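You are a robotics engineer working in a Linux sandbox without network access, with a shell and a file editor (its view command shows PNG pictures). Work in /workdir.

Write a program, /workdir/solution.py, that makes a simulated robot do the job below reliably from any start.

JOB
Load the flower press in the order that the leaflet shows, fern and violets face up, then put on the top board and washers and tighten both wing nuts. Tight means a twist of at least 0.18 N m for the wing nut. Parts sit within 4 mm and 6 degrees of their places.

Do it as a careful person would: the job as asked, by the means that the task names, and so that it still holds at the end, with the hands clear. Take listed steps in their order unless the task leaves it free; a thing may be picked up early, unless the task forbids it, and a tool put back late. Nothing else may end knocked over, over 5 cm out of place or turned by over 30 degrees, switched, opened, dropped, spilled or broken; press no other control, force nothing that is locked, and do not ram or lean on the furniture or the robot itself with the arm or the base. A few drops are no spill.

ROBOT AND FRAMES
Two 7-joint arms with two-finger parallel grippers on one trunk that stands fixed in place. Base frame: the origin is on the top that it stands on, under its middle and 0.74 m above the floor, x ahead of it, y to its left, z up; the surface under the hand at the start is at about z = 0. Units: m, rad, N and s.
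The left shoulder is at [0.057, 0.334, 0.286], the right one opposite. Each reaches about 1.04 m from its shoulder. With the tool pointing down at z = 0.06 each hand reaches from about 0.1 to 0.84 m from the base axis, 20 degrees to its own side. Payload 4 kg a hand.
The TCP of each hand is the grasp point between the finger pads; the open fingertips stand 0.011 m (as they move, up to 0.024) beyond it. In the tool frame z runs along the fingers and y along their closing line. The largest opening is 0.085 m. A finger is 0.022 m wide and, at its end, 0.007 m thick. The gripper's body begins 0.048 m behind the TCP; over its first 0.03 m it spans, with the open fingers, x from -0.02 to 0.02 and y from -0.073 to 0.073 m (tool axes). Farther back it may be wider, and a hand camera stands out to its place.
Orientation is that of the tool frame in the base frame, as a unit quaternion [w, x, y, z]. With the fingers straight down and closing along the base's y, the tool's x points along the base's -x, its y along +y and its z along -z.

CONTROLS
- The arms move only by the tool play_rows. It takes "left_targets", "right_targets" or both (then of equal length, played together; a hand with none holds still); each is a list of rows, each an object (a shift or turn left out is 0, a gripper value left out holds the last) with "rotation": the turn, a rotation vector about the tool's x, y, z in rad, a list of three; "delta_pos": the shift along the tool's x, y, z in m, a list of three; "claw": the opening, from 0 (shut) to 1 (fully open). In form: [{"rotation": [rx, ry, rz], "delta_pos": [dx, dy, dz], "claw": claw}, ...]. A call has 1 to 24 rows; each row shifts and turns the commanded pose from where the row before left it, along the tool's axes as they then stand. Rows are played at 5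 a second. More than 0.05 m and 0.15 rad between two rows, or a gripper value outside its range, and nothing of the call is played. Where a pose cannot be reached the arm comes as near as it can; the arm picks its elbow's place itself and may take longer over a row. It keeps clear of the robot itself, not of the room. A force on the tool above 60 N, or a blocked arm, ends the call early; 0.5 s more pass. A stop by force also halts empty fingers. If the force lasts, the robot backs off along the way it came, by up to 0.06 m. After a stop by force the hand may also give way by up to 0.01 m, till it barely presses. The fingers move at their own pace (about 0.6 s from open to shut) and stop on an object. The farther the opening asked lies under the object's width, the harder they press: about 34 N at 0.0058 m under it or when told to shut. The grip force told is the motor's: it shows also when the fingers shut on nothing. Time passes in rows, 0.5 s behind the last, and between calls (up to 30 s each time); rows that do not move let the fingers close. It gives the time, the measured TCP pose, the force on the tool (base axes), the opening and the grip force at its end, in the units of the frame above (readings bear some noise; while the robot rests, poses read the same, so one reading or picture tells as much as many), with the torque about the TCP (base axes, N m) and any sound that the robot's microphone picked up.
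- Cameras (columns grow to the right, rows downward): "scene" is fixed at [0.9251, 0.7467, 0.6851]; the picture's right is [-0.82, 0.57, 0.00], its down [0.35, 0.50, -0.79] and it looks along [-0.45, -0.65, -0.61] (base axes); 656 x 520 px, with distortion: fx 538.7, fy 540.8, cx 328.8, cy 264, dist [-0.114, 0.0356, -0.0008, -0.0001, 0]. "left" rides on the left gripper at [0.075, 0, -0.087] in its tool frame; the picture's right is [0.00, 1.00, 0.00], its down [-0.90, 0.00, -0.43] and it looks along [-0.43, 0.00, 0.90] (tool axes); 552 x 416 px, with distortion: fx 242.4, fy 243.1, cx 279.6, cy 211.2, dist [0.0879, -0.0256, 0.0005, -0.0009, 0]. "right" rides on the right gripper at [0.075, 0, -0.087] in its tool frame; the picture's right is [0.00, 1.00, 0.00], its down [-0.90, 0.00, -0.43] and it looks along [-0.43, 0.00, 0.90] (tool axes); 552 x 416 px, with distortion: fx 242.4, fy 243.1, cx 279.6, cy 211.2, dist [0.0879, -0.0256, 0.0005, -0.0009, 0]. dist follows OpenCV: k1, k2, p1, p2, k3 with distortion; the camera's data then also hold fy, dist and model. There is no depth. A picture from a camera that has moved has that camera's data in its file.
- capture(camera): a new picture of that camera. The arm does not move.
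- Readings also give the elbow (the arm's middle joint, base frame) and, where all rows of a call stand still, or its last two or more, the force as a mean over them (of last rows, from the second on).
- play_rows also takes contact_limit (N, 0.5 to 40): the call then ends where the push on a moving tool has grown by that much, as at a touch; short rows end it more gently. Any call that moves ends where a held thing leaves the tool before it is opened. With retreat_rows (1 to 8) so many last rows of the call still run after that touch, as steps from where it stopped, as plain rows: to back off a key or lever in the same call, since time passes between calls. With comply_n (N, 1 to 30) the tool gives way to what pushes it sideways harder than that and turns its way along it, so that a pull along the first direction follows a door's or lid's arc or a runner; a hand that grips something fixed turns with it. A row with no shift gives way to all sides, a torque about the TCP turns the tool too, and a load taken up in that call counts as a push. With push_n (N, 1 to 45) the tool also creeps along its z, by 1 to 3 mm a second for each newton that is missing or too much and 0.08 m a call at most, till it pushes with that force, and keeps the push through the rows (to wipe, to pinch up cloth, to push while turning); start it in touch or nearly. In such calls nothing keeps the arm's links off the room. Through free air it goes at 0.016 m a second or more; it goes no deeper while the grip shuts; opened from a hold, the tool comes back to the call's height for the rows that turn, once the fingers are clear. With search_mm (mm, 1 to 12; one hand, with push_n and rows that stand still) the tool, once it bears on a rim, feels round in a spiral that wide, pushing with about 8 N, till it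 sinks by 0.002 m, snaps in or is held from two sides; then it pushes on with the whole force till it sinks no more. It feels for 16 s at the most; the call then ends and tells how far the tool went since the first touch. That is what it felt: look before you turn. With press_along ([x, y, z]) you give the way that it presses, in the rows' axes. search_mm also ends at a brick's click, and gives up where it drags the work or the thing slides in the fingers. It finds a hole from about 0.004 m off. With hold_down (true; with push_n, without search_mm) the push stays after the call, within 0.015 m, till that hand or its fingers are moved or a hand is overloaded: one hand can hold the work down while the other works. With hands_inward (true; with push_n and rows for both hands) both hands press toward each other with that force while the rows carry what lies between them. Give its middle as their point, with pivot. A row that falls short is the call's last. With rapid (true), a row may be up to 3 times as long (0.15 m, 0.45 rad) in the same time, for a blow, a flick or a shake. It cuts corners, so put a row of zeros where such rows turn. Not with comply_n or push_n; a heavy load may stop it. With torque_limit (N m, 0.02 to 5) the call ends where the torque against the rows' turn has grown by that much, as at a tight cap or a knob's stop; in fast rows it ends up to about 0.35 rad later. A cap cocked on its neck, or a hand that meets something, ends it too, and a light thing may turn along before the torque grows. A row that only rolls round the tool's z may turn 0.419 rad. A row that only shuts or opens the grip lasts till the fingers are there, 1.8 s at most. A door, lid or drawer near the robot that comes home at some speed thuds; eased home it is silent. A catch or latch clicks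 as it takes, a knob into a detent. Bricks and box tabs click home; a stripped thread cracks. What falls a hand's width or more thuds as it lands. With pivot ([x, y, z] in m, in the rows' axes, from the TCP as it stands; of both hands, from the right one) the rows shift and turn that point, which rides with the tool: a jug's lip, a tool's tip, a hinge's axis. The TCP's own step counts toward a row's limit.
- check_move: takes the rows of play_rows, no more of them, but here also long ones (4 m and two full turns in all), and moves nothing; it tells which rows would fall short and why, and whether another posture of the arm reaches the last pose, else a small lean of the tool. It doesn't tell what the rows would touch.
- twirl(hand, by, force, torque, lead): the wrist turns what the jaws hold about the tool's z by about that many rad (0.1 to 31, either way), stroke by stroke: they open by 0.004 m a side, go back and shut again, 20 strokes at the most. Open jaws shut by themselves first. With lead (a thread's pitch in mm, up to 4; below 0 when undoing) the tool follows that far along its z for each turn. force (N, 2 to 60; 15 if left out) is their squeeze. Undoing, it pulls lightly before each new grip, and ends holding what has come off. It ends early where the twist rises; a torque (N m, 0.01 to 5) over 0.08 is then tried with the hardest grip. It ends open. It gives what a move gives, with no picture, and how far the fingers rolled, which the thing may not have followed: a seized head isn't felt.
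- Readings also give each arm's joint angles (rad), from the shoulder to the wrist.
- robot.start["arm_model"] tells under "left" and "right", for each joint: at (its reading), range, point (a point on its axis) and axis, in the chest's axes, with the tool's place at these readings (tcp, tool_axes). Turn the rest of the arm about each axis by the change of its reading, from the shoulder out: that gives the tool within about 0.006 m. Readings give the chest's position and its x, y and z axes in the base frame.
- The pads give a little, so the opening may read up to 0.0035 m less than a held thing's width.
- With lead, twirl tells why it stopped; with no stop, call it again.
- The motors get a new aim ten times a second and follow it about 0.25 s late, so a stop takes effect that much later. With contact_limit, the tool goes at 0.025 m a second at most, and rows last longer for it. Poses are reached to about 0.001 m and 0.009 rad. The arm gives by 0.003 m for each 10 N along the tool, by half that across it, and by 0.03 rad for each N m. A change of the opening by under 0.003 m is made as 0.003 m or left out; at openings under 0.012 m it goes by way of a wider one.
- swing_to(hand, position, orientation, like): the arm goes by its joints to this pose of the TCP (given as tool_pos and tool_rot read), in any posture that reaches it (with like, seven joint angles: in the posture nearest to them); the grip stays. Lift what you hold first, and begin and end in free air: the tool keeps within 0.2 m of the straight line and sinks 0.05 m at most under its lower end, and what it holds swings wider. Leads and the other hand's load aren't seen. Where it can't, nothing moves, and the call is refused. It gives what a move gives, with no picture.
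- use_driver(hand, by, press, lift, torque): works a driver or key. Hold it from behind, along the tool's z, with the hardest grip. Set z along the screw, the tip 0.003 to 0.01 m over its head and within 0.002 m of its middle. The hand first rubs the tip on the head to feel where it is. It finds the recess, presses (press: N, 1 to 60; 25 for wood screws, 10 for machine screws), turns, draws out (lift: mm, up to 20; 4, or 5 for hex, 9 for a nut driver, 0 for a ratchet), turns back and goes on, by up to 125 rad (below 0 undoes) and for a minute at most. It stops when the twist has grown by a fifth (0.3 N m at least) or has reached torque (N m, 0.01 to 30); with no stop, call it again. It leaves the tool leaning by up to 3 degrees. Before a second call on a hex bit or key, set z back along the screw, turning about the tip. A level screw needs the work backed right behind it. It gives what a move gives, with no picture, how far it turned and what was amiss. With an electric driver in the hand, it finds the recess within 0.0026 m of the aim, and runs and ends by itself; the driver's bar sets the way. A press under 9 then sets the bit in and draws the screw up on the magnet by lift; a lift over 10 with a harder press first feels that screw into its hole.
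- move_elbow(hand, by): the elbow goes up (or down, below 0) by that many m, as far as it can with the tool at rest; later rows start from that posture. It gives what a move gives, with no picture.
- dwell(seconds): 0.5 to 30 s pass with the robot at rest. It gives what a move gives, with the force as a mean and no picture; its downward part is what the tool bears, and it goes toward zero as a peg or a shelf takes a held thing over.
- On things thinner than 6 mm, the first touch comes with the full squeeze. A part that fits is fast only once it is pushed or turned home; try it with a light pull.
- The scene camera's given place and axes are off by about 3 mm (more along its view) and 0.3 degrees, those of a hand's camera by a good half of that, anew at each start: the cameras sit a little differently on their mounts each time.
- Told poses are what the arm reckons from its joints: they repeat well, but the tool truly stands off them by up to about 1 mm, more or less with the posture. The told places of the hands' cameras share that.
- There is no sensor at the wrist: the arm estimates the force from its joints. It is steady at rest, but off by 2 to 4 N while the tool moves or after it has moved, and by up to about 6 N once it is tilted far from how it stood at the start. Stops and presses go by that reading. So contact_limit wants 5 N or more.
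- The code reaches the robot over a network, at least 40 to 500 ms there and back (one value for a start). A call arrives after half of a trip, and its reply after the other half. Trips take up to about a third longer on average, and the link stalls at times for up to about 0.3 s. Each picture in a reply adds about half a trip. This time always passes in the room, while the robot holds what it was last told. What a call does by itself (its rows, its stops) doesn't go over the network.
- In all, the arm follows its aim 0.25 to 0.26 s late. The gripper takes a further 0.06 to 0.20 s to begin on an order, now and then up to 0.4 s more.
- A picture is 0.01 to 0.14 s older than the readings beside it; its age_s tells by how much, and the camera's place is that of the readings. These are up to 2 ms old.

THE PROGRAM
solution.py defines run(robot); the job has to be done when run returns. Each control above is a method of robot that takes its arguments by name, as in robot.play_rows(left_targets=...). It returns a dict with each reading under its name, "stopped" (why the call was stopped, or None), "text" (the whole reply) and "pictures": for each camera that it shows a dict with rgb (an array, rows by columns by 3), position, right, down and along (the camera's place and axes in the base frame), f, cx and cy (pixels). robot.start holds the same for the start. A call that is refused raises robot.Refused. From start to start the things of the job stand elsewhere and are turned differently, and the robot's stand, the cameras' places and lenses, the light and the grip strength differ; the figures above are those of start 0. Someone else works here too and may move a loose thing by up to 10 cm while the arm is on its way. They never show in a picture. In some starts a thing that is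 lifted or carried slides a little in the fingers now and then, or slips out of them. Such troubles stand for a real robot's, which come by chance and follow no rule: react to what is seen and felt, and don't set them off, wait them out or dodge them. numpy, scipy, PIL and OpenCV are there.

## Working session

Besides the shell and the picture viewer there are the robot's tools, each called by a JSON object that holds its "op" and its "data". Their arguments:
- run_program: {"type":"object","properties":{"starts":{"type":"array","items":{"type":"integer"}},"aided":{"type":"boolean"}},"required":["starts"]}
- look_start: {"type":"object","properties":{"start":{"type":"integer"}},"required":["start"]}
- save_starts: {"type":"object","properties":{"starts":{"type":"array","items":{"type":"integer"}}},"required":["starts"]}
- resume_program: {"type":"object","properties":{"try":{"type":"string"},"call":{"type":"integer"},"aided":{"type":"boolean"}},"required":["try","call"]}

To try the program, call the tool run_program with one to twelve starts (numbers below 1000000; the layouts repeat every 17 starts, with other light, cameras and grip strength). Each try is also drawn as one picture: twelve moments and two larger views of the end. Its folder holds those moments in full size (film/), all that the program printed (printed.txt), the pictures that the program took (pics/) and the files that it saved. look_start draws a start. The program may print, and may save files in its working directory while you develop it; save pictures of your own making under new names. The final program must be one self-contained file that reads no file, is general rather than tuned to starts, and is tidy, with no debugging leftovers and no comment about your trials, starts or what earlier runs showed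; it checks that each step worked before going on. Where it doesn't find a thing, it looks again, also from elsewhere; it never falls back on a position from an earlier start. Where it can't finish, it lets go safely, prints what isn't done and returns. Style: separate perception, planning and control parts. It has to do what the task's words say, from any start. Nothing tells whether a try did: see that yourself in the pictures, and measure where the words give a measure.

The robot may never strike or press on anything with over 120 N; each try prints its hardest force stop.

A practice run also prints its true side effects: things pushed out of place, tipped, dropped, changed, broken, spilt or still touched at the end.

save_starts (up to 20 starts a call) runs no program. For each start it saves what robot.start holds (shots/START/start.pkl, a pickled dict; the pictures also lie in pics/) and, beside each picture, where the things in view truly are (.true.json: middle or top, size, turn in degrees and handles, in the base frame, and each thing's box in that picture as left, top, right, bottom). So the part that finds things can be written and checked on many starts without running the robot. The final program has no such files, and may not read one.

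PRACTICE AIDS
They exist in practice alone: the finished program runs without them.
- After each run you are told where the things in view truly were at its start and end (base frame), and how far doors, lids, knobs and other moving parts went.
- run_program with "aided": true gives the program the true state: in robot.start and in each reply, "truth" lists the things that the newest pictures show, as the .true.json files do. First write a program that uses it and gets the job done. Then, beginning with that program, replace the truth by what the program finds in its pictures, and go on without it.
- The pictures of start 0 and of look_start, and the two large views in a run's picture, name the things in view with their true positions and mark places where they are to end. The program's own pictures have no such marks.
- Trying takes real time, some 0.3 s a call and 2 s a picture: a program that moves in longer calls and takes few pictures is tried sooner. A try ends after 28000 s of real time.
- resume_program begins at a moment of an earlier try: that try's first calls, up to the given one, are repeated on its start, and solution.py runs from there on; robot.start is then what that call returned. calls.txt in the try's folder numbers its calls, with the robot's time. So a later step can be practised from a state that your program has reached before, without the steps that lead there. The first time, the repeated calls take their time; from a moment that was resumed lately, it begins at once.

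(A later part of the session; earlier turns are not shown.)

```bash
cd /workdir; cat src/40_scout.py src/42_job.py
```

```text
# ======================================================================================
# The job: looking for things
# ======================================================================================

STRAYING = 0.11                         # how far beyond the racks a lost thing is looked for
SURVEY_SPOTS = [np.array([x, y, 0.0]) for x in (0.45, 0.2, 0.7) for y in (0.0, 0.32, -0.32)]


class Scout:
    """Moves the cameras to find things, and keeps the layout up to date."""

    def __init__(self, robot, arms, layout):
        self.robot, self.arms, self.layout = robot, arms, layout
        self.brass = []                 # washers and nuts that still lie about

    def view_of(self, target, distance):
        options = [Option(arm, [viewpoint(target, distance, yaw, pitch)], cost=20 * abs(pitch - 0.3))
                   for arm in self.arms for yaw in ALL_YAWS[::2] for pitch in (0.44, 0.2, -0.1)]
        return begin(ranked(options)).arm.look()

    def overviews(self, near=SURVEY_SPOTS[0]):
        """Yields pictures of the table: the scene camera's, then the hands' from one place after another."""
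        for arm in self.arms:
            arm.park()
        yield View(self.robot.capture(camera="scene")["pictures"]["scene"])
        near = near * [1, 1, 0]
        others = [spot for spot in SURVEY_SPOTS if np.linalg.norm(spot - near) > 0.1]
        for spot in [near, *sorted(others, key=lambda spot: np.linalg.norm(spot - near))]:
            with suppress(NoWay):
                yield self.view_of(spot, 0.40 + 0.5 * self.layout.floor)

    def survey(self):
        """Finds the leaflet, the racks, the press and the layers. Returns the layers' order."""
        layout, order = self.layout, None
        kinds = [kind for kind, count in LAYER_COUNT.items() for _ in range(count)]
        for view in self.overviews():
            if order is None:
                leaflet = find_leaflet(view)
                if leaflet.score > 0.65:
                    layout.leaflet, layout.floor = leaflet, 0.0
                    reading, doubt = read_leaflet(view, leaflet, kinds)
                    order = reading if doubt < 3.5 else None
            self.note_boxes(view)
            if order and layout.press and len(layout.racks) == 2:
                return order
        raise Trouble("the leaflet, the press or a rack is not to be seen")

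    def survey_again(self):
        """Looks whether the leaflet or a rack has been moved."""
        layout, view = self.layout, next(self.overviews())
        leaflet = find_leaflet(view)
        if leaflet.score > 0.65 and apart(leaflet, layout.leaflet) > 0.015:
            layout.leaflet = leaflet
        for rack, known in itertools.product(find_racks(view, layout.leaflet), layout.racks):
            if 0.015 < apart(rack, known) < 0.14:
                known.position, known.axes = rack.position, turn_z(same_way_round(rack.yaw, known.yaw))

    def note_boxes(self, view):
        layout = self.layout
        for rack in find_racks(view, layout.leaflet):
            if all(apart(rack, known) > 0.2 for known in layout.racks):
                layout.racks.append(rack)
        if layout.press is None:
            for press in find_boxes(view, layout.leaflet, "press base", BASE_SIZE[2], 3):
                if press.score > 0.68 and not self.rack_under(press):
                    layout.press = fit_box([view], press)
                    break
        for kind, count in LAYER_COUNT.items():
            for layer in find_boxes(view, layout.leaflet, kind, RAIL_TOP + LAYER_SIZE[kind][2], count + 2):
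                known = [other for other in layout.layers if other.kind == kind]
                if (layer.score > 0.5 and self.rack_under(layer) and len(known) < count
                        and all(apart(layer, other) > 0.04 for other in layout.layers)):
                    layer = fit_box([view], layer)
                    layout.layers += [layer] if layer.score > 0.4 else []
        for rack in layout.racks:
            if sum(rack.to_local(layer.position)[0] for layer in layout.layers if self.rack_under(layer) is rack) < 0:
                rack.axes = rack.axes @ turn_z(np.pi)

    def rack_under(self, thing):
        return next((rack for rack in self.layout.racks
                     if (np.abs(rack.to_local(thing.position)[:2]) < np.array(RACK_SIZE[:2]) / 2).all()), None)

    def calibrate(self, arm):
        """Learns how a hand's camera sits, by looking at the press from two opposite sides."""
        for _ in range(3):
            press = self.layout.press
            lookouts = [press_lookout(press, press.yaw + turned) for turned in (0, np.pi)] + cross_lookouts(press)[:2]
            option = begin(ranked([Option(arm, [a, b], cost=30 * np.cos(a[3] - b[3]))
                                   for a, b in itertools.permutations(lookouts, 2)]))
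            views = [arm.look()]
            arm.travel(option.free[1])
            views.append(arm.look())
            spread = LYING + [0, 0, 0.005, 0, 0, 0]
            found = [recognise_box([view], self.layout.leaflet, press, spread) for view in views]
            if all(found) and apart(*found) < 0.012:
                guess = Body.level(*found[1].position[:2], BASE_SIZE[2], found[1].yaw, press.kind)
                arm.mount = fit_mount(views, guess)
                self.layout.press = fit_box(views, guess)
                return
            self.search_press()
        raise Trouble("the press base is not to be seen from close by")

    def search_press(self):
        layout = self.layout
        for view in self.overviews(layout.press.position):
            found = find_boxes(view, layout.leaflet, "press base", BASE_SIZE[2], 3, map(material_of, layout.stack))
            found = [press for press in found if press.score > 0.55 and apart(press, layout.press) < 0.15]
            if found:
                yaw = same_way_round(found[0].yaw, layout.press.yaw)
                layout.press = Body.level(*found[0].position, yaw, "press base")
                return
        raise Trouble("the press is not to be seen")

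    def measure_press(self, view):
        """Updates the press's place from a view from above. Returns whether the view was good for that."""
        layout, before = self.layout, self.layout.press
        closed = "top board" in layout.stack

        def fitted(guess):
            layout.press = Body.level(*guess.position, same_way_round(guess.yaw, before.yaw), before.kind)
            covered = ([layout.space_of("wing nut", end) for end in (0, 1)] if closed
                       else [corners_of(layout.top_of_press)] * bool(layout.stack))
            guess = Body(layout.press.position, layout.press.axes, "closed press" if closed else before.kind)
            press = fit_box([view.behind(*covered)], guess, LYING + [0, 0, 0.0005, 0, 0, 0], 0.006)
            layout.press = Body.level(*press.position[:2], BASE_SIZE[2], press.yaw, before.kind, press.score)
            return press.score > (0.45 if apart(press, before) < 0.002 else 0.6)

        if fitted(before):
            return apart(layout.press, before) < 0.004 or fitted(layout.press)
        nearby = find_boxes(view, layout.leaflet, before.kind, BASE_SIZE[2], 2, map(material_of, layout.stack))
        if not any(apart(guess, before) < 0.14 and fitted(guess) for guess in nearby):
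            layout.press = before
        return False

    def view_press(self):
        press = self.layout.press
        return begin(ranked([Option(arm, [press_lookout(press, press.yaw + turned)], gap=0.07)
                             for arm in self.arms for turned in (0, np.pi)])).arm.look()

    def locate_press(self):
        """Measures the press with an empty hand's camera. Returns the last view."""
        for _ in range(4):
            before, view = self.layout.press, self.view_press()
            if self.measure_press(view):
                return view
            if self.layout.press is before:
                self.search_press()
        raise Trouble("the press is not to be seen from close by")

    def note_stacked(self, view, kind):
        """Adds a layer of this kind to the stack if the view shows it lying flat on top. Returns whether it does."""
        layout, press = self.layout, self.layout.press
        layout.stack.append(kind)
        check = has_its_colour if kind == "top board" else lies_at
        if self.measure_press(view) and check(view, layout.top_of_press):
            return True
        layout.stack.pop()
        layout.press = press
        return False

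    def pinpoint_stud(self, view, end, has_washer):
        """Corrects the closed press's place by a close view of one stud, or of the washer on it."""
        layout = self.layout
        guess = stud = layout.seat("stud", STUD_TOP, end)
        if has_washer:
            guess = layout.seat("washer", layout.stack_top, end)
            patch = Patch(view.behind(corners_of(stud)), middle_of(guess))
        else:
            patch = Patch(view, middle_of(stud), steel_evidence)
        found = refine_brass([patch], guess, np.array([0.001, 0.001, 0, 0, 0, 0]))
        if found.score > 0.4 and apart(found, guess) < 0.0025:
            layout.press.position = layout.press.position + found.position - guess.position
        return found

    def search_layer(self, kind, near):
        """Yields places where a layer of this kind may lie, other than the known ones."""
        layout = self.layout
        tried = [layer for layer in layout.layers if layer.kind == kind]
        for view in self.overviews(near):
            found = [box for top in (0.01, 0.045) for box in find_boxes(view, layout.leaflet, kind, top, 5)]
            for layer in sorted(found, key=lambda layer: -layer.score):
                offsets = [np.cross(other.position - view.eye, unit(layer.position - view.eye)) for other in tried]
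                if (layer.score > 0.45 and layout.overhang(layer.position) < STRAYING
                        and all(np.linalg.norm(offset) > 0.02 for offset in offsets)):
                    tried.append(layer)
                    yield layer

    def examine_layer(self, guess):
        """Measures a layer that may lie anyhow, from two places."""
        options = []
        for yaw in guess.yaw + ALL_YAWS[::3]:
            middle, aside = viewpoint(guess.position + 0.05 * heading(yaw), 0.28, yaw, 0.2), heading(yaw + np.pi / 2)
            options += [Option(arm, [shifted(middle, side * aside) for side in (0.05, -0.05)], gap=MAX_GAP)
                        for arm in self.arms]
        option = begin(ranked(options))
        views = [option.arm.look()]
        option.arm.travel(option.free[1])
        layer = find_fallen(views + [option.arm.look()], self.layout.leaflet, guess)
        if layer is None:
            raise NotThere(f"no {guess.kind} lies where one was expected")
        return layer

    def brass_spots(self, view, height=0.012):
        """Leads to the loose brass parts that a view shows on the table, on the racks and on the top board."""
        layout, board = self.layout, self.layout.top_of_press
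        grounds = ("table", "rack", *LAYER_SIZE)
        view = view.behind(*layout.fitted_spaces())
        spots = [spot for spot in find_brass(view.behind(corners_of(board)), layout.leaflet, height, grounds)
                 if layout.overhang(spot.position) < STRAYING * (spot.score > 0.65) + 0.01]
        if view.tool:
            spots += [spot for spot in find_brass(view, layout.leaflet, layout.stack_top + 0.005, (*grounds, "wood"))
                      if box_distance(spot.position, board, [0.1, 0.032, 0.02]) < 0]
        return spots

    def note_brass(self, view, dismissed=()):
        """Adds what this view shows to the leads, but for places that are known or have been looked at."""
        self.brass += [spot for spot in self.brass_spots(view)
                       if spot.score > 0.4 and all(apart(spot, known) > 0.02 for known in [*self.brass, *dismissed])]

    def survey_racks(self):
        """Measures the emptied racks from close by and notes the brass parts on and round them."""
        for index, rack in enumerate(self.layout.racks):
            with suppress(NoWay):
                view = self.view_of(rack.to_world([-0.05, 0, 0]), 0.36)
                rack = fit_box([view], rack, reach=0.02)
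                if rack.score > 0.4:
                    self.layout.racks[index] = rack
                self.note_brass(view)

    def search_brass(self, kind, near):
        """Yields places where a washer or a wing nut may lie: those on the press first, then the likeliest."""
        def rank(spot):
            on_press = spot.position[2] > BASE_SIZE[2]
            return (spot.kind != kind) - 2 * on_press - spot.score + np.linalg.norm(spot.position - near)

        tried = []
        for view in itertools.chain([None], self.overviews(near)):
            if view:
                self.note_brass(view, tried)
            for spot in sorted(self.brass, key=rank):
                if spot in self.brass and spot not in tried and (spot.kind == kind or isinstance(spot, Lead)):
                    tried.append(spot)
                    yield spot


# ======================================================================================
# The job: its steps in order
# ======================================================================================

ATTEMPTS = 9


class Job:
    def __init__(self, robot):
        self.layout = Layout(floor=LEAFLET_LENGTH * np.cos(LEAFLET_LEAN) + 0.01)
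        readings = dict(robot.start)
        self.arms = [Arm(robot, name, readings, self.layout) for name in SIDES]
        self.arms[0].other, self.arms[1].other = self.arms[::-1]
        self.scout = Scout(robot, self.arms, self.layout)
        self.hands = Hands(self.arms, self.layout, self.scout)
        self.order = None

    def prepare(self, again):
        for arm in self.arms:
            if not again:
                arm.rise(HIGH_TRAVEL - arm.command[2])
        self.order = self.order or self.scout.survey()
        for arm in self.arms:
            if not arm.mount.any():
                self.scout.calibrate(arm)

    def busy_arm(self):
        return min(self.arms, key=lambda arm: arm.parked)

    def take(self, places, take_at):
        for place in places:
            with suppress(NotThere, NoWay):
                return take_at(place)
        raise Trouble("the next part is nowhere to be seen or out of reach")

    def load_layer(self, again, kind):
        layout, scout, busy = self.layout, self.scout, self.busy_arm()
        known = sorted((layer for layer in layout.layers if layer.kind == kind),
                       key=lambda layer: np.linalg.norm(layer.position - shoulder(busy.side)))
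        others = scout.search_layer(kind, busy.command[:3])
        lost = again and len(known) + layout.stack.count(kind) < LAYER_COUNT[kind]
        if again and scout.note_stacked(scout.view_press() if lost else scout.locate_press(), kind):
            return
        places = itertools.chain(others, known) if lost else itertools.chain(known, others)
        arm = self.take(places, self.hands.take_layer)
        if arm:
            self.hands.place_layer(arm)
            if not scout.note_stacked(arm.look(), kind):
                raise Trouble(f"the {kind} does not lie flat on the stack")

    def take_upright(self, kind, near):
        """Takes a washer, or a wing nut so that it can be held upright. Returns the arm, or None if it is on a stud."""
        hands = self.hands
        for _ in range(4):
            arm = self.take(self.scout.search_brass(kind, near), lambda spot: hands.take_brass(spot, kind))
            if arm and kind == "wing nut" and by_its_foot(arm.held):
                arm = hands.hand_over(arm)
            if arm is None or kind == "washer" or abs(upright_pitch(arm.held)) < 0.4:
                return arm
            hands.put_aside(arm)
            near = self.scout.brass[-1].position
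        raise Trouble("the wing nut does not stand up")

    def put_on_stud(self, again, kind):
        layout, hands, near = self.layout, self.hands, self.busy_arm().command[:3]
        if again:
            view, arm = self.scout.locate_press(), self.busy_arm()
            landed = [(kind, end) for end in layout.free_ends(kind) if hands.is_on_stud(arm, view, kind, end)]
            layout.fitted += landed
            if landed:
                return
            self.scout.note_brass(view)
        arm = self.take_upright(kind, near)
        if arm:
            studs = studs_of(layout.press)
            end = min(layout.free_ends(kind), key=lambda end: np.linalg.norm(studs[end] - shoulder(arm.side)))
            hands.place_brass(arm, end)
            if not hands.is_on_stud(arm, arm.look(), kind, end):
                raise Trouble(f"the {kind} is not on its stud")
            layout.fitted.append((kind, end))

    def tighten(self, again, end):
        layout, hands = self.layout, self.hands
        if again and not hands.seen_on_stud([self.scout.locate_press()], "wing nut", end):
            layout.fitted[:] = [fitted for fitted in layout.fitted if fitted != ("wing nut", end)]
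            self.put_on_both("wing nut")
        hands.tighten_nut(hands.steady_press(end).other, end)

    def check_nut(self, again, end):
        """Looks whether a nut that felt tight is down on its washer."""
        self.scout.locate_press()
        nut = self.hands.measure_nut_on_stud(self.busy_arm(), end)
        if nut.position[2] > self.layout.stack_top + WASHER_THICKNESS + 0.004:
            self.tighten(False, end)
            raise Trouble("the wing nut had stuck above its washer")

    def recover(self):
        """Empties the hands and lifts them clear."""
        for arm in sorted(self.arms, key=lambda arm: -arm.command[2]):
            if not arm.held and arm.grips:
                arm.let_go()
            arm.get_clear()
        for arm in self.arms:
            if arm.held:
                self.hands.put_aside(arm)

    def persist(self, step, *arguments):
        """Does a step, and after a trouble does it again from empty hands."""
        for attempt in range(ATTEMPTS):
            for arm in self.arms:
                arm.attempt = attempt
            try:
                self.recover()
                if attempt % 3 == 2 and self.order:
                    self.scout.survey_again()
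                return step(attempt > 0, *arguments)
            except (Trouble, ValueError, cv2.error) as trouble:
                print(f"Trouble: {trouble}.")
        raise Trouble(f"a step failed {ATTEMPTS} times")

    def load_layers(self):
        for kind in self.order:
            self.persist(self.load_layer, kind)

    def put_on_both(self, kind):
        while self.layout.free_ends(kind):
            self.persist(self.put_on_stud, kind)

    def tighten_both(self):
        for step, end in itertools.product((self.tighten, self.check_nut), (0, 1)):
            self.persist(step, end)

    def leave(self):
        with suppress(Trouble):
            self.recover()
        for arm in self.arms:
            with suppress(Trouble):
                arm.park()

    def do(self):
        stages = [("finding the things", lambda: self.persist(self.prepare)),
                  ("loading the layers and the top board", self.load_layers),
                  ("finding the washers and the wing nuts", self.scout.survey_racks),
                  ("putting on the washers", lambda: self.put_on_both("washer")),
                  ("putting on the wing nuts", lambda: self.put_on_both("wing nut")),
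                  ("tightening the wing nuts", self.tighten_both)]
        try:
            while stages:
                stages[0][1]()
                stages.pop(0)
            print("Done: the press is loaded and both wing nuts are tight.")
        except Trouble as trouble:
            print(f"Giving up, as {trouble}. Not done: {', '.join(name for name, _ in stages)}.")
        finally:
            self.leave()


def run(robot):
    Job(robot).do()
```

```bash
cd /workdir; sed -n '/^class Layout/,/^class Planner/p' src/20_planning.py; sed -n '1,134p' src/00_common.py; grep -n "^def \|^class " src/10_perception.py src/11_brass.py
```

```text
class Layout:
    """What is known of the table, as far as the hands have to keep clear of it."""
    press: Body = None
    leaflet: Body = None
    racks: list = field(default_factory=list)
    layers: list = field(default_factory=list)      # those that still lie about
    stack: list = field(default_factory=list)       # the kinds of those on the press
    fitted: list = field(default_factory=list)      # (kind, end) of the brass parts on the studs
    pegs: list = field(default_factory=list)        # the tops of the washers' pegs
    floor: float = 0.0                              # the hands stay above this height

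    @property
    def stack_top(self):
        return BASE_SIZE[2] + sum(LAYER_SIZE[kind][2] - SETTLING for kind in self.stack)

    @property
    def top_of_press(self):
        if not self.stack:
            return self.press
        return Body.level(*self.press.position[:2], self.stack_top, self.press.yaw, self.stack[-1])

    def seat(self, kind, underside, end=None, turned=0.0):
        """The pose of a layer over both studs, or of a brass part over the one at that end."""
        if kind in LAYER_SIZE:
            return Body.level(*self.press.position[:2], underside + LAYER_SIZE[kind][2], self.press.yaw + turned, kind)
        return Body.level(*studs_of(self.press)[end][:2], underside, self.press.yaw + turned, kind)

    def free_ends(self, kind):
        return [end for end in (0, 1) if (kind, end) not in self.fitted]

    def note_if_seated(self, thing):
        """Notes a thing that has been found in its place on the press. Returns whether it is there."""
        if thing.kind in LAYER_SIZE:
            offsets = thing.seen_from(self.seat(thing.kind, self.stack_top))
            seated = np.abs(offsets.position).max() < 0.005 and abs(offsets.axes[0, 0]) > np.cos(0.06)
            self.stack += [thing.kind] * int(seated)
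            return seated
        ends = [end for end in (0, 1) if thing.tilt < 0.3 and apart(thing, self.seat(thing.kind, 0.0, end)) < 0.005]
        self.fitted += [(thing.kind, end) for end in ends]
        return bool(ends)

    def space_of(self, kind, end):
        """The corners of the space that a washer or a wing nut takes up on a stud, however it is turned."""
        foot = ring(WASHER_RADIUS + 0.001, self.stack_top - STUD_TOP + WASHER_THICKNESS / 2)
        wings = [ring(NUT_SPAN / 2 + 0.001, height - FREE_RUN) for height in (NUT_HEIGHT, 0.005)]
        return studs_of(self.press)[end] + np.vstack([foot, *wings * (kind == "wing nut")])

    def fitted_spaces(self):
        return [self.space_of(kind, end) for kind, end in self.fitted]

    def overhang(self, point):
        """How far a point lies outside the part of the table that the racks and the press mark out."""
        corners = np.vstack([corners_of(box) for box in (*self.racks, self.press)])[:, :2].astype(np.float32)
        return -cv2.pointPolygonTest(cv2.convexHull(corners), tuple(point[:2]), True)

    def settled(self, part, eye):
        """A brass part as seen from eye, put level if it nearly is, and moved along the ray onto what bears it."""
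        part = Body(part.position, turn_z(part.yaw) if part.tilt < 0.15 else part.axes, part.kind, part.score)
        corners = corners_of(part)
        gaps = [(corners[:, 2] - self.ground_height(corners)).min()]
        gaps += [part.position[2] - PEG_COLLAR] * (part.kind == "washer")
        gap, ray = min(gaps, key=abs), middle_of(part) - eye
        part.position = part.position - ray * gap / ray[2] * (abs(gap) < 0.0035)
        return part

    def ground_height(self, points, but=None):
        """The height of what lies under these points, but for one layer."""
        boxes = [(rack, RACK_SIZE) for rack in self.racks] + [(self.press, BASE_SIZE)]
        boxes += [(rack.moved([rail, 0, RAIL_TOP - RACK_SIZE[2]], np.zeros(3)), (RAIL_WIDTH, RACK_SIZE[1]))
                  for rack in self.racks for rail in RAILS]
        boxes += [(layer, LAYER_SIZE[layer.kind]) for layer in self.layers if layer is not but]
        boxes += [(self.top_of_press, BOX_SIZE[self.top_of_press.kind])]
        boxes += [(Body(top, np.eye(3)), (0.011, 0.011)) for top in [*self.pegs, *studs_of(self.press)]]
        boxes += [(Body.level(*space.mean(axis=0)[:2], space[:, 2].max(), 0), np.ptp(space, axis=0))
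                  for space in self.fitted_spaces()]
        height = np.zeros(points.shape[:-1])
        for box, size in boxes:
            over = (np.abs(box.to_local(points)[..., :2]) < np.array(size[:2]) / 2 + 0.0008).all(axis=-1)
            height = np.maximum(height, over * box.position[2])
        return height


@dataclass
class Planner:
"""Load a flower press as its leaflet shows and tighten both wing nuts.

The file has four parts: perception (pictures to poses), planning (reach, clearance, routes and
grasps), control (arm motions) and the job, which strings them together and checks every step.

Lengths are in metres and angles in radians. A tool pose is the vector (x, y, z, yaw, pitch, roll):
with all angles zero the fingers point straight down and the hand's camera is on the robot's side of
them; a positive pitch lifts that camera.
"""
import copy
import heapq
import itertools
from contextlib import suppress
from dataclasses import dataclass, field
from functools import cache, cached_property

import cv2
import numpy as np
from scipy import ndimage
from scipy.optimize import least_squares, linear_sum_assignment, minimize
from scipy.spatial.transform import Rotation

# ======================================================================================
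# Dimensions and small helpers
# ======================================================================================

BASE_SIZE = (0.196, 0.076, 0.020)
STUD_OFFSET = 0.072                 # from the middle of the press to each stud
STUD_RADIUS, STUD_TOP = 0.003, 0.064
RACK_SIZE = (0.260, 0.316, 0.006)   # the plate; its rails run along the second axis
RAIL_TOP, RAIL_WIDTH = 0.014, 0.010
RAILS = (0.071, -0.019)             # from the middle of the plate
RAILS_MIDDLE = sum(RAILS) / 2
PEG_COLLAR = 0.0142                 # the height at which a washer lies on its peg
LEAFLET_WIDTH, LEAFLET_LENGTH, LEAFLET_LEAN = 0.42, 0.305, np.radians(30)
LAYER_SIZE = {"vent card": (0.172, 0.050, 0.003),
              "fern blotter": (0.172, 0.050, 0.002),
              "violet blotter": (0.172, 0.050, 0.002),
              "cover blotter": (0.172, 0.050, 0.002),
              "top board": (0.196, 0.054, 0.012)}
LAYER_COUNT = {"vent card": 3, "cover blotter": 2, "fern blotter": 1, "violet blotter": 1, "top board": 1}
SETTLING = 0.0001                   # a stacked layer adds this much less than its thickness
FULL_STACK = sum((LAYER_SIZE[kind][2] - SETTLING) * count for kind, count in LAYER_COUNT.items())
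WASHER_RADIUS, WASHER_BORE, WASHER_THICKNESS = 0.009, 0.0033, 0.0016
HUB_RADIUS, HUB_HEIGHT, NUT_BORE = 0.007, 0.010, 0.003
NUT_SPAN, NUT_HEIGHT, WING_THICKNESS = 0.036, 0.019, 0.003
WING_OUTLINE = np.array([(5.7, 1.8), (12.2, 4.3), (18.0, 12.0), (17.8, 17.0), (14.3, 19.0),
                         (9.3, 16.2), (5.7, 9.7)]) / 1000     # (out from the axis, up from the foot)
WING_TIP_HEIGHT = 0.0145            # middle of the flat on a wing's tip
FREE_RUN = 0.007                    # a nut slides this far onto its stud before the thread takes

SIDES = {"left": 1, "right": -1}
MAX_GAP = 0.085
PAD_HALF_WIDTH = 0.011
CAMERA_OFFSET = np.array([0.0751, 0.0, -0.0875])
CAMERA_AXIS = np.array([-0.4302, 0.0, 0.9027])
UP = np.array([0.0, 0.0, 1.0])


class Trouble(Exception):
    """A step did not work out; the caller may look again and retry it."""


class NoWay(Trouble):
    """An arm cannot get to a pose; it has not moved."""


class NotThere(Trouble):
    """A closer look does not show the thing that was expected."""


class BadGrip(Trouble):
    """A held thing does not sit in the fingers as it should."""


def wrap(angle, period=2 * np.pi):
    return (angle + period / 2) % period - period / 2


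def same_way_round(yaw, like):
    """This yaw or its opposite, whichever is nearer to like."""
    return like + wrap(yaw - like, np.pi)


def unit(vector):
    return vector / np.maximum(np.linalg.norm(vector, axis=-1, keepdims=True), 1e-12)


def heading(angle):
    return np.array([np.cos(angle), np.sin(angle), 0.0])


def turn(rotation_vector):
    return cv2.Rodrigues(np.asarray(rotation_vector, float))[0]


def turn_z(angle):
    c, s = np.cos(angle), np.sin(angle)
    return np.array([[c, -s, 0.0], [s, c, 0.0], [0.0, 0.0, 1.0]])


def tool_axes(pose):
    """The tool's x, y and z as columns, for one pose or for an array of poses."""
    return Rotation.from_euler("ZYX", np.asarray(pose, float)[..., 3:] + [0, np.pi, 0]).as_matrix()


def tool_pose(position, axes, near_yaw=0.0):
    """The inverse of tool_axes, with the yaw on the branch nearest to near_yaw."""
    yaw, pitch, roll = Rotation.from_matrix(axes @ np.diag([-1.0, 1.0, -1.0])).as_euler("ZYX")
    return np.array([*position, near_yaw + wrap(yaw - near_yaw), pitch, -roll])


def shifted(pose, shift):
    return np.concatenate([pose[:3] + shift, pose[3:]])


def near_to(start, pose):
    """The same pose with its yaw on the turn that start is on."""
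    return np.array([*pose[:3], start[3] + wrap(pose[3] - start[3]), *pose[4:]])


def alike(a, b, distance=0.015, angle=0.1):
    return np.linalg.norm(a[:3] - b[:3]) < distance and np.abs(near_to(a, b) - a)[3:].max() < angle


def raised(pose, height):
    return shifted(pose, height * UP)


def backed(pose, distance):
    """This pose, drawn back along the fingers."""
    return shifted(pose, -distance * tool_axes(pose)[:, 2])


src/10_perception.py:18:def tone_of(colours):
src/10_perception.py:23:def material_costs(tones):
src/10_perception.py:27:def material_of(kind):
src/10_perception.py:31:def pixel_values(image, pixels):
src/10_perception.py:38:class View:
src/10_perception.py:122:def finger_parts(gap):
src/10_perception.py:134:def ground_grid(step, height):
src/10_perception.py:151:def panel_middle(index):
src/10_perception.py:155:def leaflet_pattern(step):
src/10_perception.py:173:def leaflet_at(x, y, yaw):
src/10_perception.py:177:def find_leaflet(view):
src/10_perception.py:204:def read_leaflet(view, leaflet, kinds):
src/10_perception.py:224:def climb(score, start, steps, tries):
src/10_perception.py:244:def in_plain_sight(view, leaflet, points):
src/10_perception.py:255:def find_boxes(view, leaflet, kind, top, count, under=()):
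src/10_perception.py:278:def corners_of(body):
src/10_perception.py:285:def box_outline(kind, eye):
src/10_perception.py:306:class Edges:
src/10_perception.py:319:def find_edges(view, body, reach):
src/10_perception.py:354:def best_change(misses, spread, tolerance):
src/10_perception.py:368:def fit_box(views, guess, spread=LYING, reach=0.012):
src/10_perception.py:385:def find_racks(view, leaflet):
src/10_perception.py:390:def lies_at(view, expected):
src/10_perception.py:397:def has_its_colour(view, body):
src/10_perception.py:404:def recognise_box(views, leaflet, guess, spread=LYING, under=()):
src/10_perception.py:418:def shows_its_print(view, layer):
src/10_perception.py:425:def find_fallen(views, leaflet, guess):
src/10_perception.py:453:def fit_mount(views, press):
src/11_brass.py:7:def ring(radius, height, count=20):
src/11_brass.py:12:def wing(side):
src/11_brass.py:27:def middle_of(part):
src/11_brass.py:31:def brass_evidence(view, distance):
src/11_brass.py:43:def steel_evidence(view, distance):
src/11_brass.py:51:class Lead(Body):
src/11_brass.py:55:def find_brass(view, leaflet, height, grounds):
src/11_brass.py:79:class Patch:
src/11_brass.py:122:def refine_brass(patches, guess, spread, tries=400):
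src/11_brass.py:143:def follow_brass(view, guess):
src/11_brass.py:153:def stud_in_bore(view, nut):
src/11_brass.py:159:def fit_brass(views, point):
```

```bash
cd /workdir; sed -n '140,193p' src/00_common.py; sed -n '274,452p' src/10_perception.py; sed -n '120,188p' src/11_brass.py; cat dev/ed.py dev/plan.py dev/exp6.py
```

```text
@dataclass(eq=False)
class Body:
    """The pose of a thing: a point of it and its axes (as columns)."""
    position: np.ndarray
    axes: np.ndarray
    kind: str = ""
    score: float = 0.0

    @classmethod
    def level(cls, x, y, z, yaw, kind="", score=0.0):
        return cls(np.array([x, y, z], float), turn_z(yaw), kind, score)

    @property
    def yaw(self):
        return np.arctan2(self.axes[1, 0], self.axes[0, 0])

    @property
    def tilt(self):
        return np.arccos(np.clip(self.axes[2, 2], -1, 1))

    def to_world(self, points):
        return self.position + np.asarray(points, float) @ self.axes.T

    def to_local(self, points):
        return (np.asarray(points, float) - self.position) @ self.axes

    def moved(self, shift, rotation_vector):
        """This pose after a shift and a turn, both given in its own axes."""
        return Body(self.to_world(shift), self.axes @ turn(rotation_vector), self.kind, self.score)

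    def seen_from(self, frame):
        return Body(frame.to_local(self.position), frame.axes.T @ self.axes, self.kind, self.score)

    def carried_by(self, frame):
        return Body(frame.to_world(self.position), frame.axes @ self.axes, self.kind, self.score)


TOOL_IN_CAMERA = Body(np.zeros(3), np.eye(3)).seen_from(
    Body(CAMERA_OFFSET, np.column_stack([[0, 1, 0], np.cross(CAMERA_AXIS, [0, 1, 0]), CAMERA_AXIS])))


def apart(a, b):
    return np.linalg.norm((a.position - b.position)[:2])


def tool_frame(pose):
    return Body(np.array(pose[:3]), tool_axes(pose))


def pose_for(held, target):
    """The tool pose that brings a held thing, given in tool axes, to target."""
    axes = target.axes @ held.axes.T
    return tool_pose(target.position - axes @ held.position, axes)
        best[(np.abs(found[-1].to_local(ground)[..., :2]) < size[:2] * 0.7).all(axis=-1)] = 0
    return found


def corners_of(body):
    """The corners of a box, whose own point is the middle of its top, or of a brass part."""
    if body.kind in BRASS_CORNERS:
        return body.to_world(BRASS_CORNERS[body.kind])
    return body.to_world(np.array(list(itertools.product((-0.5, 0.5), (-0.5, 0.5), (-1, 0)))) * BOX_SIZE[body.kind])


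def box_outline(kind, eye):
    """Points on the outline that a box shows to the eye, with the outward direction at each.

    The top board's sides merge with its shadow, so only its top face counts. The closed press has
    the sides of its base and the ends of its top board.
    """
    size, points, outward = BOX_SIZE[kind], [], []
    bevel = 0.001 if size is BASE_SIZE else 0.0
    for axis, sign in itertools.product((0, 1), (1, -1)):
        side = np.zeros((24 if axis else 12, 3))
        side[:, axis] = sign * size[axis] / 2
        side[:, 1 - axis] = np.linspace(-1, 1, len(side)) * (size[1 - axis] / 2 - 0.005)
        side[:, 2] = bevel - size[2] if sign * eye[axis] > size[axis] / 2 and kind != "top board" else -bevel
        if kind == "closed press" and axis == 0:
            side[:, 1:] = side[:, 1:] * [0.6, 0] + [0, FULL_STACK]
        points.append(side)
        outward.append(np.tile(sign * np.eye(3)[axis], (len(side), 1)))
    return np.vstack(points), np.vstack(outward)


@dataclass
class Edges:
    """Where points of a box's outline were found in a view."""
    view: View
    points: np.ndarray
    on_end: np.ndarray
    pixels: np.ndarray
    normals: np.ndarray
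    weights: np.ndarray

    def misses(self, body, camera=None):
        return ((self.view.project(body.to_world(self.points), camera) - self.pixels) * self.normals).sum(axis=1)


def find_edges(view, body, reach):
    """Searches across the expected outline, within reach, for the edge of the box's own colour."""
    points, outward = box_outline(body.kind, body.to_local(view.eye))
    seen = view.sees(body.to_world(points), 3)
    points, outward = points[seen], outward[seen]
    if len(points) < 8:
        return None
    pixels = view.project(body.to_world(points))
    along = unit(view.project(body.to_world(points + 0.001 * np.cross(UP, outward))) - pixels)
    normals = along[:, ::-1] * [1, -1]
    outside = view.project(body.to_world(points + 0.001 * outward)) - pixels
    normals *= np.sign((outside * normals).sum(axis=1))[:, None]

    span = max(2.0, reach / view.pixel_size(body.position))
    offsets = np.arange(-span - 4, span + 4, 0.5)
    lines = pixels[:, None] + offsets[:, None] * normals[:, None]
    colours = np.mean([pixel_values(view.rgb, lines + aside * along[:, None]) for aside in (-1.5, -0.5, 0.5, 1.5)], 0)
    inner = body.to_world(np.maximum(points, [-1, -1, 0]) - 0.005 * outward)
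    inner = inner[view.sees(inner)] if view.sees(inner).sum() > 4 else inner
    own = np.median(tone_of(pixel_values(view.rgb, view.project(inner))), axis=0)
    difference = tone_of(colours) - own
    alike = np.exp(-0.5 * ((difference / [0.09, 0.11, 0.45]) ** 2).sum(axis=-1))
    if BOX_SIZE[body.kind] is BASE_SIZE:
        alike[difference[..., 2] < -0.15] = 1.0     # its shaded sides
    slope = np.linalg.norm(ndimage.gaussian_filter1d(colours, 1.2, axis=1, order=1), axis=-1)
    merit = (slope * np.roll(alike, 5, axis=1) * (1 - 0.7 * np.roll(alike, -5, axis=1))
             * (slope >= ndimage.maximum_filter1d(slope, 3, axis=1)) * np.exp(-0.5 * (offsets / span) ** 2))
    rows, best = np.arange(len(points)), merit[:, 5:-5].argmax(axis=1) + 5
    before, peak, after = (slope[rows, best + shift] for shift in (-1, 0, 1))
    found = offsets[best] + np.clip(0.25 * (after - before) / np.maximum(2 * peak - before - after, 1e-6), -0.5, 0.5)
    found += BLOOM * np.sign((colours[rows, best + 4] - colours[rows, best - 4]).sum(axis=1))
    return Edges(view, points, outward[:, 0] != 0, pixels + found[:, None] * normals, normals,
                 np.minimum(1.0, merit[rows, best] / 1.2))


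def best_change(misses, spread, tolerance):
    """The change of the freedoms that best cancels misses(change), heeding their spread and not strays."""
    free = spread > 0

    def change(scaled):
        return np.eye(len(spread))[free].T @ scaled * spread

    def residuals(scaled):
        errors, weights = misses(change(scaled))
        return np.concatenate([weights * np.sign(errors) * np.sqrt(np.log1p((errors / tolerance) ** 2)), scaled])

    return change(least_squares(residuals, np.zeros(free.sum()), method="lm", diff_step=None, xtol=1e-4).x)


def fit_box(views, guess, spread=LYING, reach=0.012):
    """Fits a box to its outline in these views. The score is the part of the outline that was found."""
    body, edges = guess, []
    for stage in (1.0, 0.6, 0.3, 0.1):
        edges = [found for found in (find_edges(view, body, reach * stage) for view in views) if found]
        if not edges:
            return Body(guess.position, guess.axes, guess.kind, 0.0)
        weights = np.concatenate([found.weights for found in edges])
        change = best_change(lambda c: (np.concatenate([found.misses(guess.moved(c[:3], c[3:])) for found in edges]),
                                        weights), spread, 0.4 + 2.5 * stage)
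        body = guess.moved(change[:3], change[3:])
    hits = np.concatenate([(np.abs(found.misses(body)) < 1.2) * found.weights for found in edges])
    on_end = np.concatenate([found.on_end for found in edges])
    body.score = min(hits[part].sum() / max(part.sum(), least) for part, least in ((on_end, 8), (~on_end, 14)))
    return body


def find_racks(view, leaflet):
    racks = find_boxes(view, leaflet, "rack", RACK_SIZE[2], 2, (*LAYER_SIZE, "wood", "dark"))
    return [fit_box([view], rack) for rack in racks if rack.score > 0.68]


def lies_at(view, expected):
    """Whether the view shows this box within a few millimetres of where it is expected."""
    box = fit_box([view], expected, np.array([0.004, 0.004, 0.003, 0.015, 0.06, 0.04]), 0.006)
    error = np.abs(corners_of(box) - corners_of(expected)).max(axis=0)
    return bool(box.score > 0.5 and has_its_colour(view, box) and (error < [0.004, 0.004, 0.007]).all())


def has_its_colour(view, body):
    size = BOX_SIZE[body.kind]
    rim = [(u * size[0], side * (size[1] / 2 - 0.005), 0) for u in np.linspace(-0.46, 0.46, 15) for side in (1, -1)]
    materials = (body.kind, "rack") if body.kind == "cover blotter" else (material_of(body.kind),)
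    return view.share_at(body.to_world(rim), *materials) > 0.5


def recognise_box(views, leaflet, guess, spread=LYING, under=()):
    """The box that was last known to be at guess, also if it has been moved a little; else None."""
    def attempts():
        yield guess
        nearby = find_boxes(views[0], leaflet, guess.kind, guess.position[2], 3, under)
        yield from (box for box in nearby if np.linalg.norm(box.position - guess.position) < 0.14)

    for attempt in attempts():
        box = fit_box(views, attempt, spread)
        if box.score > 0.55 and has_its_colour(views[0], box):
            return box
    return None


def shows_its_print(view, layer):
    """Whether a blotter has the dark fern or violets on its upper face."""
    points = layer.to_world([(x, y, 0) for x in np.linspace(-0.06, 0.06, 40) for y in np.linspace(-0.018, 0.018, 12)])
    brightness = pixel_values(view.tones[..., 2], view.project(points[view.sees(points)]))
    return np.percentile(brightness, 85) - np.percentile(brightness, 5) > 0.45


def find_fallen(views, leaflet, guess):
    """A layer near guess that may lie at any height and slope, from two views; None if they show none."""
    half = np.array(LAYER_SIZE[guess.kind][:2]) / 2
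    grid = np.array([(x, y) for x in np.arange(-0.114, 0.115, 0.006) for y in np.arange(-0.042, 0.043, 0.004)])
    excess = (np.abs(grid) - half).max(axis=1)
    within, around = (excess < -0.001) & (excess > -0.012), (excess > 0.001) & (excess < 0.012)
    points = np.column_stack([grid, np.zeros(len(grid))])[within | around]
    weights = (within / within.sum() - around / around.sum())[within | around]
    shares = [np.where(view.hidden, np.float32(0.4), view.share(material_of(guess.kind))) for view in views]

    def support(layer):
        seen = [pixel_values(share, view.project(layer.to_world(points))) for view, share in zip(views, shares)]
        return np.mean(seen, axis=0) @ weights - apart(layer, guess)

    def improved(start):
        change, _ = climb(lambda c: support(start.moved(c[:3], c[3:])), np.zeros(6), np.repeat([0.008, 0.12], 3), 400)
        return start.moved(change[:3], change[3:])

    starts = [box.moved(np.zeros(3), [0, slope, 0]) for top in (0.004, 0.018, 0.035, 0.05, 0.068)
              for box in find_boxes(views[0], leaflet, guess.kind, top, 3) if apart(box, guess) < 0.15
              for slope in (-0.3, 0, 0.3)]
    rough = max(map(improved, sorted([guess, *starts], key=support)[-4:]), key=support)
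    layer = fit_box(views, improved(rough), ANYHOW, 0.006)
    if layer.tilt < 0.035:
        layer.axes = turn_z(layer.yaw)
    return layer if layer.score > 0.45 and has_its_colour(views[0], layer) else None




def refine_brass(patches, guess, spread, tries=400):
    """Fits a brass part's silhouettes; spread is how far guess may be off. The score is their overlap."""
    free, middle = spread > 0, BRASS_MIDDLE[guess.kind]

    def posed(values):
        change = np.eye(6)[free].T @ values
        return guess.moved(middle + change[:3], change[3:]).moved(-middle, np.zeros(3))

    def score(values):
        part = posed(values)
        return sum(patch.support(part) for patch in patches) - 0.7 * ((values / spread[free]) ** 2).sum()

    values = np.zeros(free.sum())
    for size in (1.0, -0.4):
        steps = size * np.minimum(spread, np.repeat([0.0015, 0.15], 3))[free]
        values, _ = climb(score, values, steps, tries // 2)
    part = posed(values)
    part.score = np.mean([patch.overlap(part) for patch in patches])
    return part


def follow_brass(view, guess):
    """A held brass part in one view, which tells nothing of its distance; a turn counts only if it is plain."""
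    patch = Patch(view, middle_of(guess))
    slid, turned = (refine_brass([patch], guess, np.repeat([0.003, spread], 3)) for spread in (0.0, 0.25))
    part = turned if patch.support(turned) > patch.support(slid) + 25 else slid
    ray = unit(middle_of(guess) - view.eye)
    part.position = part.position - ray * (ray @ (middle_of(part) - middle_of(guess)))
    return part


def stud_in_bore(view, nut):
    """Whether grey steel shows in the mouth of a nut's bore."""
    mouth = nut.to_world(np.vstack([ring(radius, HUB_HEIGHT) for radius in (0.0008, 0.0015, 0.0022)]))
    return np.percentile(pixel_values(view.tones[..., 1], view.project(mouth)), 25) < 0.5


def fit_brass(views, point):
    """Tells whether a washer or a wing nut lies near this point, and how, from two or more views."""
    patches = [Patch(view, point) for view in views]
    across = [np.eye(3) - np.outer(patch.ray, patch.ray) for patch in patches]
    level = 0.002 * np.outer(UP, UP)
    middle = np.linalg.solve(sum(across) + level, sum(a @ view.eye for a, view in zip(across, views)) + level @ point)

    def placed(kind, axes):
        return Body(middle - axes @ BRASS_MIDDLE[kind], axes, kind)

    def support(part):
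        return sum(patch.support(part) for patch in patches)

    washer = refine_brass(patches, placed("washer", np.eye(3)), np.array([0.005, 0.005, 0.005, 0.05, 0.05, 0]))
    if washer.score > 0.8:
        return washer
    loose = np.repeat([0.005, 0.5], 3)
    washer = refine_brass(patches, washer, loose * [1, 1, 1, 1, 1, 0])
    stances = [Rotation.from_euler("ZXZ", [azimuth, tilt, roll], degrees=True).as_matrix()
               for tilt in (0, 30, 60, 75, 90, 110, 130, 155, 180)
               for azimuth in np.arange(0, 360, 18 / max(np.sin(np.radians(tilt)), 0.05))
               for roll in ((-40, -20, 0, 20, 40) if 50 < tilt < 140 else range(0, 180, 15))]
    guesses = []
    for guess in sorted((placed("wing nut", axes) for axes in stances), key=support, reverse=True)[:60]:
        if len(guesses) < 5 and all(guess.axes[:, 2] @ other.axes[:, 2] < np.cos(0.45) for other in guesses):
            guesses.append(guess)
    nut = max((refine_brass(patches, guess, loose, 240) for guess in guesses), key=support)
    if nut.tilt < 0.3:
        nut, loose = placed("wing nut", turn_z(nut.yaw)), loose * [1, 1, 1, 0, 0, 1]
    return max(washer, refine_brass(patches, nut, loose), key=lambda part: part.score)
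def sub(path,old,new,count=1):
    s=open(path).read(); assert s.count(old)>=1,(path,old[:60]); open(path,'w').write(s.replace(old,new,count))
def between(path,a,b,new):
    s=open(path).read(); i=s.index(a); j=s.index(b,i+1) if b else len(s); open(path,'w').write(s[:i]+new+s[j:])
C,P,B,PL,GR,CT,SC,SK,JB=('/workdir/src/'+n+'.py' for n in '00_common 10_perception 11_brass 20_planning 21_grasps 30_control 40_scout 41_skills 42_job'.split())
TR='/workdir/dev/trace.py'
PLAN={14:['full'],0:['cover blotter','washer','full'],5:['washer','vent card','wing nut'],16:['fern blotter','full']}
_tb=Job.tighten_both
def tighten_both(s):
    _tb(s)
    if 'full' in PLAN.get(which(),()): T('#### AGAIN'); s.persist(s.tighten,0)
Job.tighten_both=tighten_both

# ---- dev: skip strokes / inject drops ----
def which():
    p=np.array(G['job'].scout.robot.start['left_tool_pos']); return min(IDS,key=lambda s:np.linalg.norm(p-IDS[s]))
def inject(h,arm):
    kind=arm.held.kind
    if kind not in PLAN.get(which(),()) or G.get(kind): return
    G[kind]=1; L=h.layout; n=unit(L.leaflet.axes[:,2]*[1,1,0]); spot=L.leaflet.position+(0.34 if kind in LAYER_SIZE else 0.31)*n
    poses=[pose_for(arm.held,Body.level(*spot[:2],0.03,L.leaflet.yaw+t)) for t in (0.2,0.2+np.pi)]
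    o=begin(ranked([Option(arm,[raised(p,0.08)],[p]) for p in poses])); arm.go(o.work[0]); arm.let_go(); arm.rise(0.08); T('INJECTED',kind,spot)
    raise Trouble('injected drop')
_pl,_pb,_tt,_mn=Hands.place_layer,Hands.place_brass,Arm.turn_tight,Hands.measure_nut_on_stud
def place_layer(h,arm): inject(h,arm); _pl(h,arm)
def place_brass(h,arm,end): inject(h,arm); _pb(h,arm,end)
def turn_tight(s,first):
    if 'full' in PLAN.get(which(),()): return _tt(s,first)
    G['fake']=1
def measure_nut_on_stud(h,w,end):
    n=_mn(h,w,end)
    import sys
    if G.get('fake') and 'check_nut' in [f.name for f in traceback.extract_stack()]: n.position[2]-=0.008
    return n
Hands.place_layer,Hands.place_brass,Arm.turn_tight,Hands.measure_nut_on_stud=place_layer,place_brass,turn_tight,measure_nut_on_stud
```

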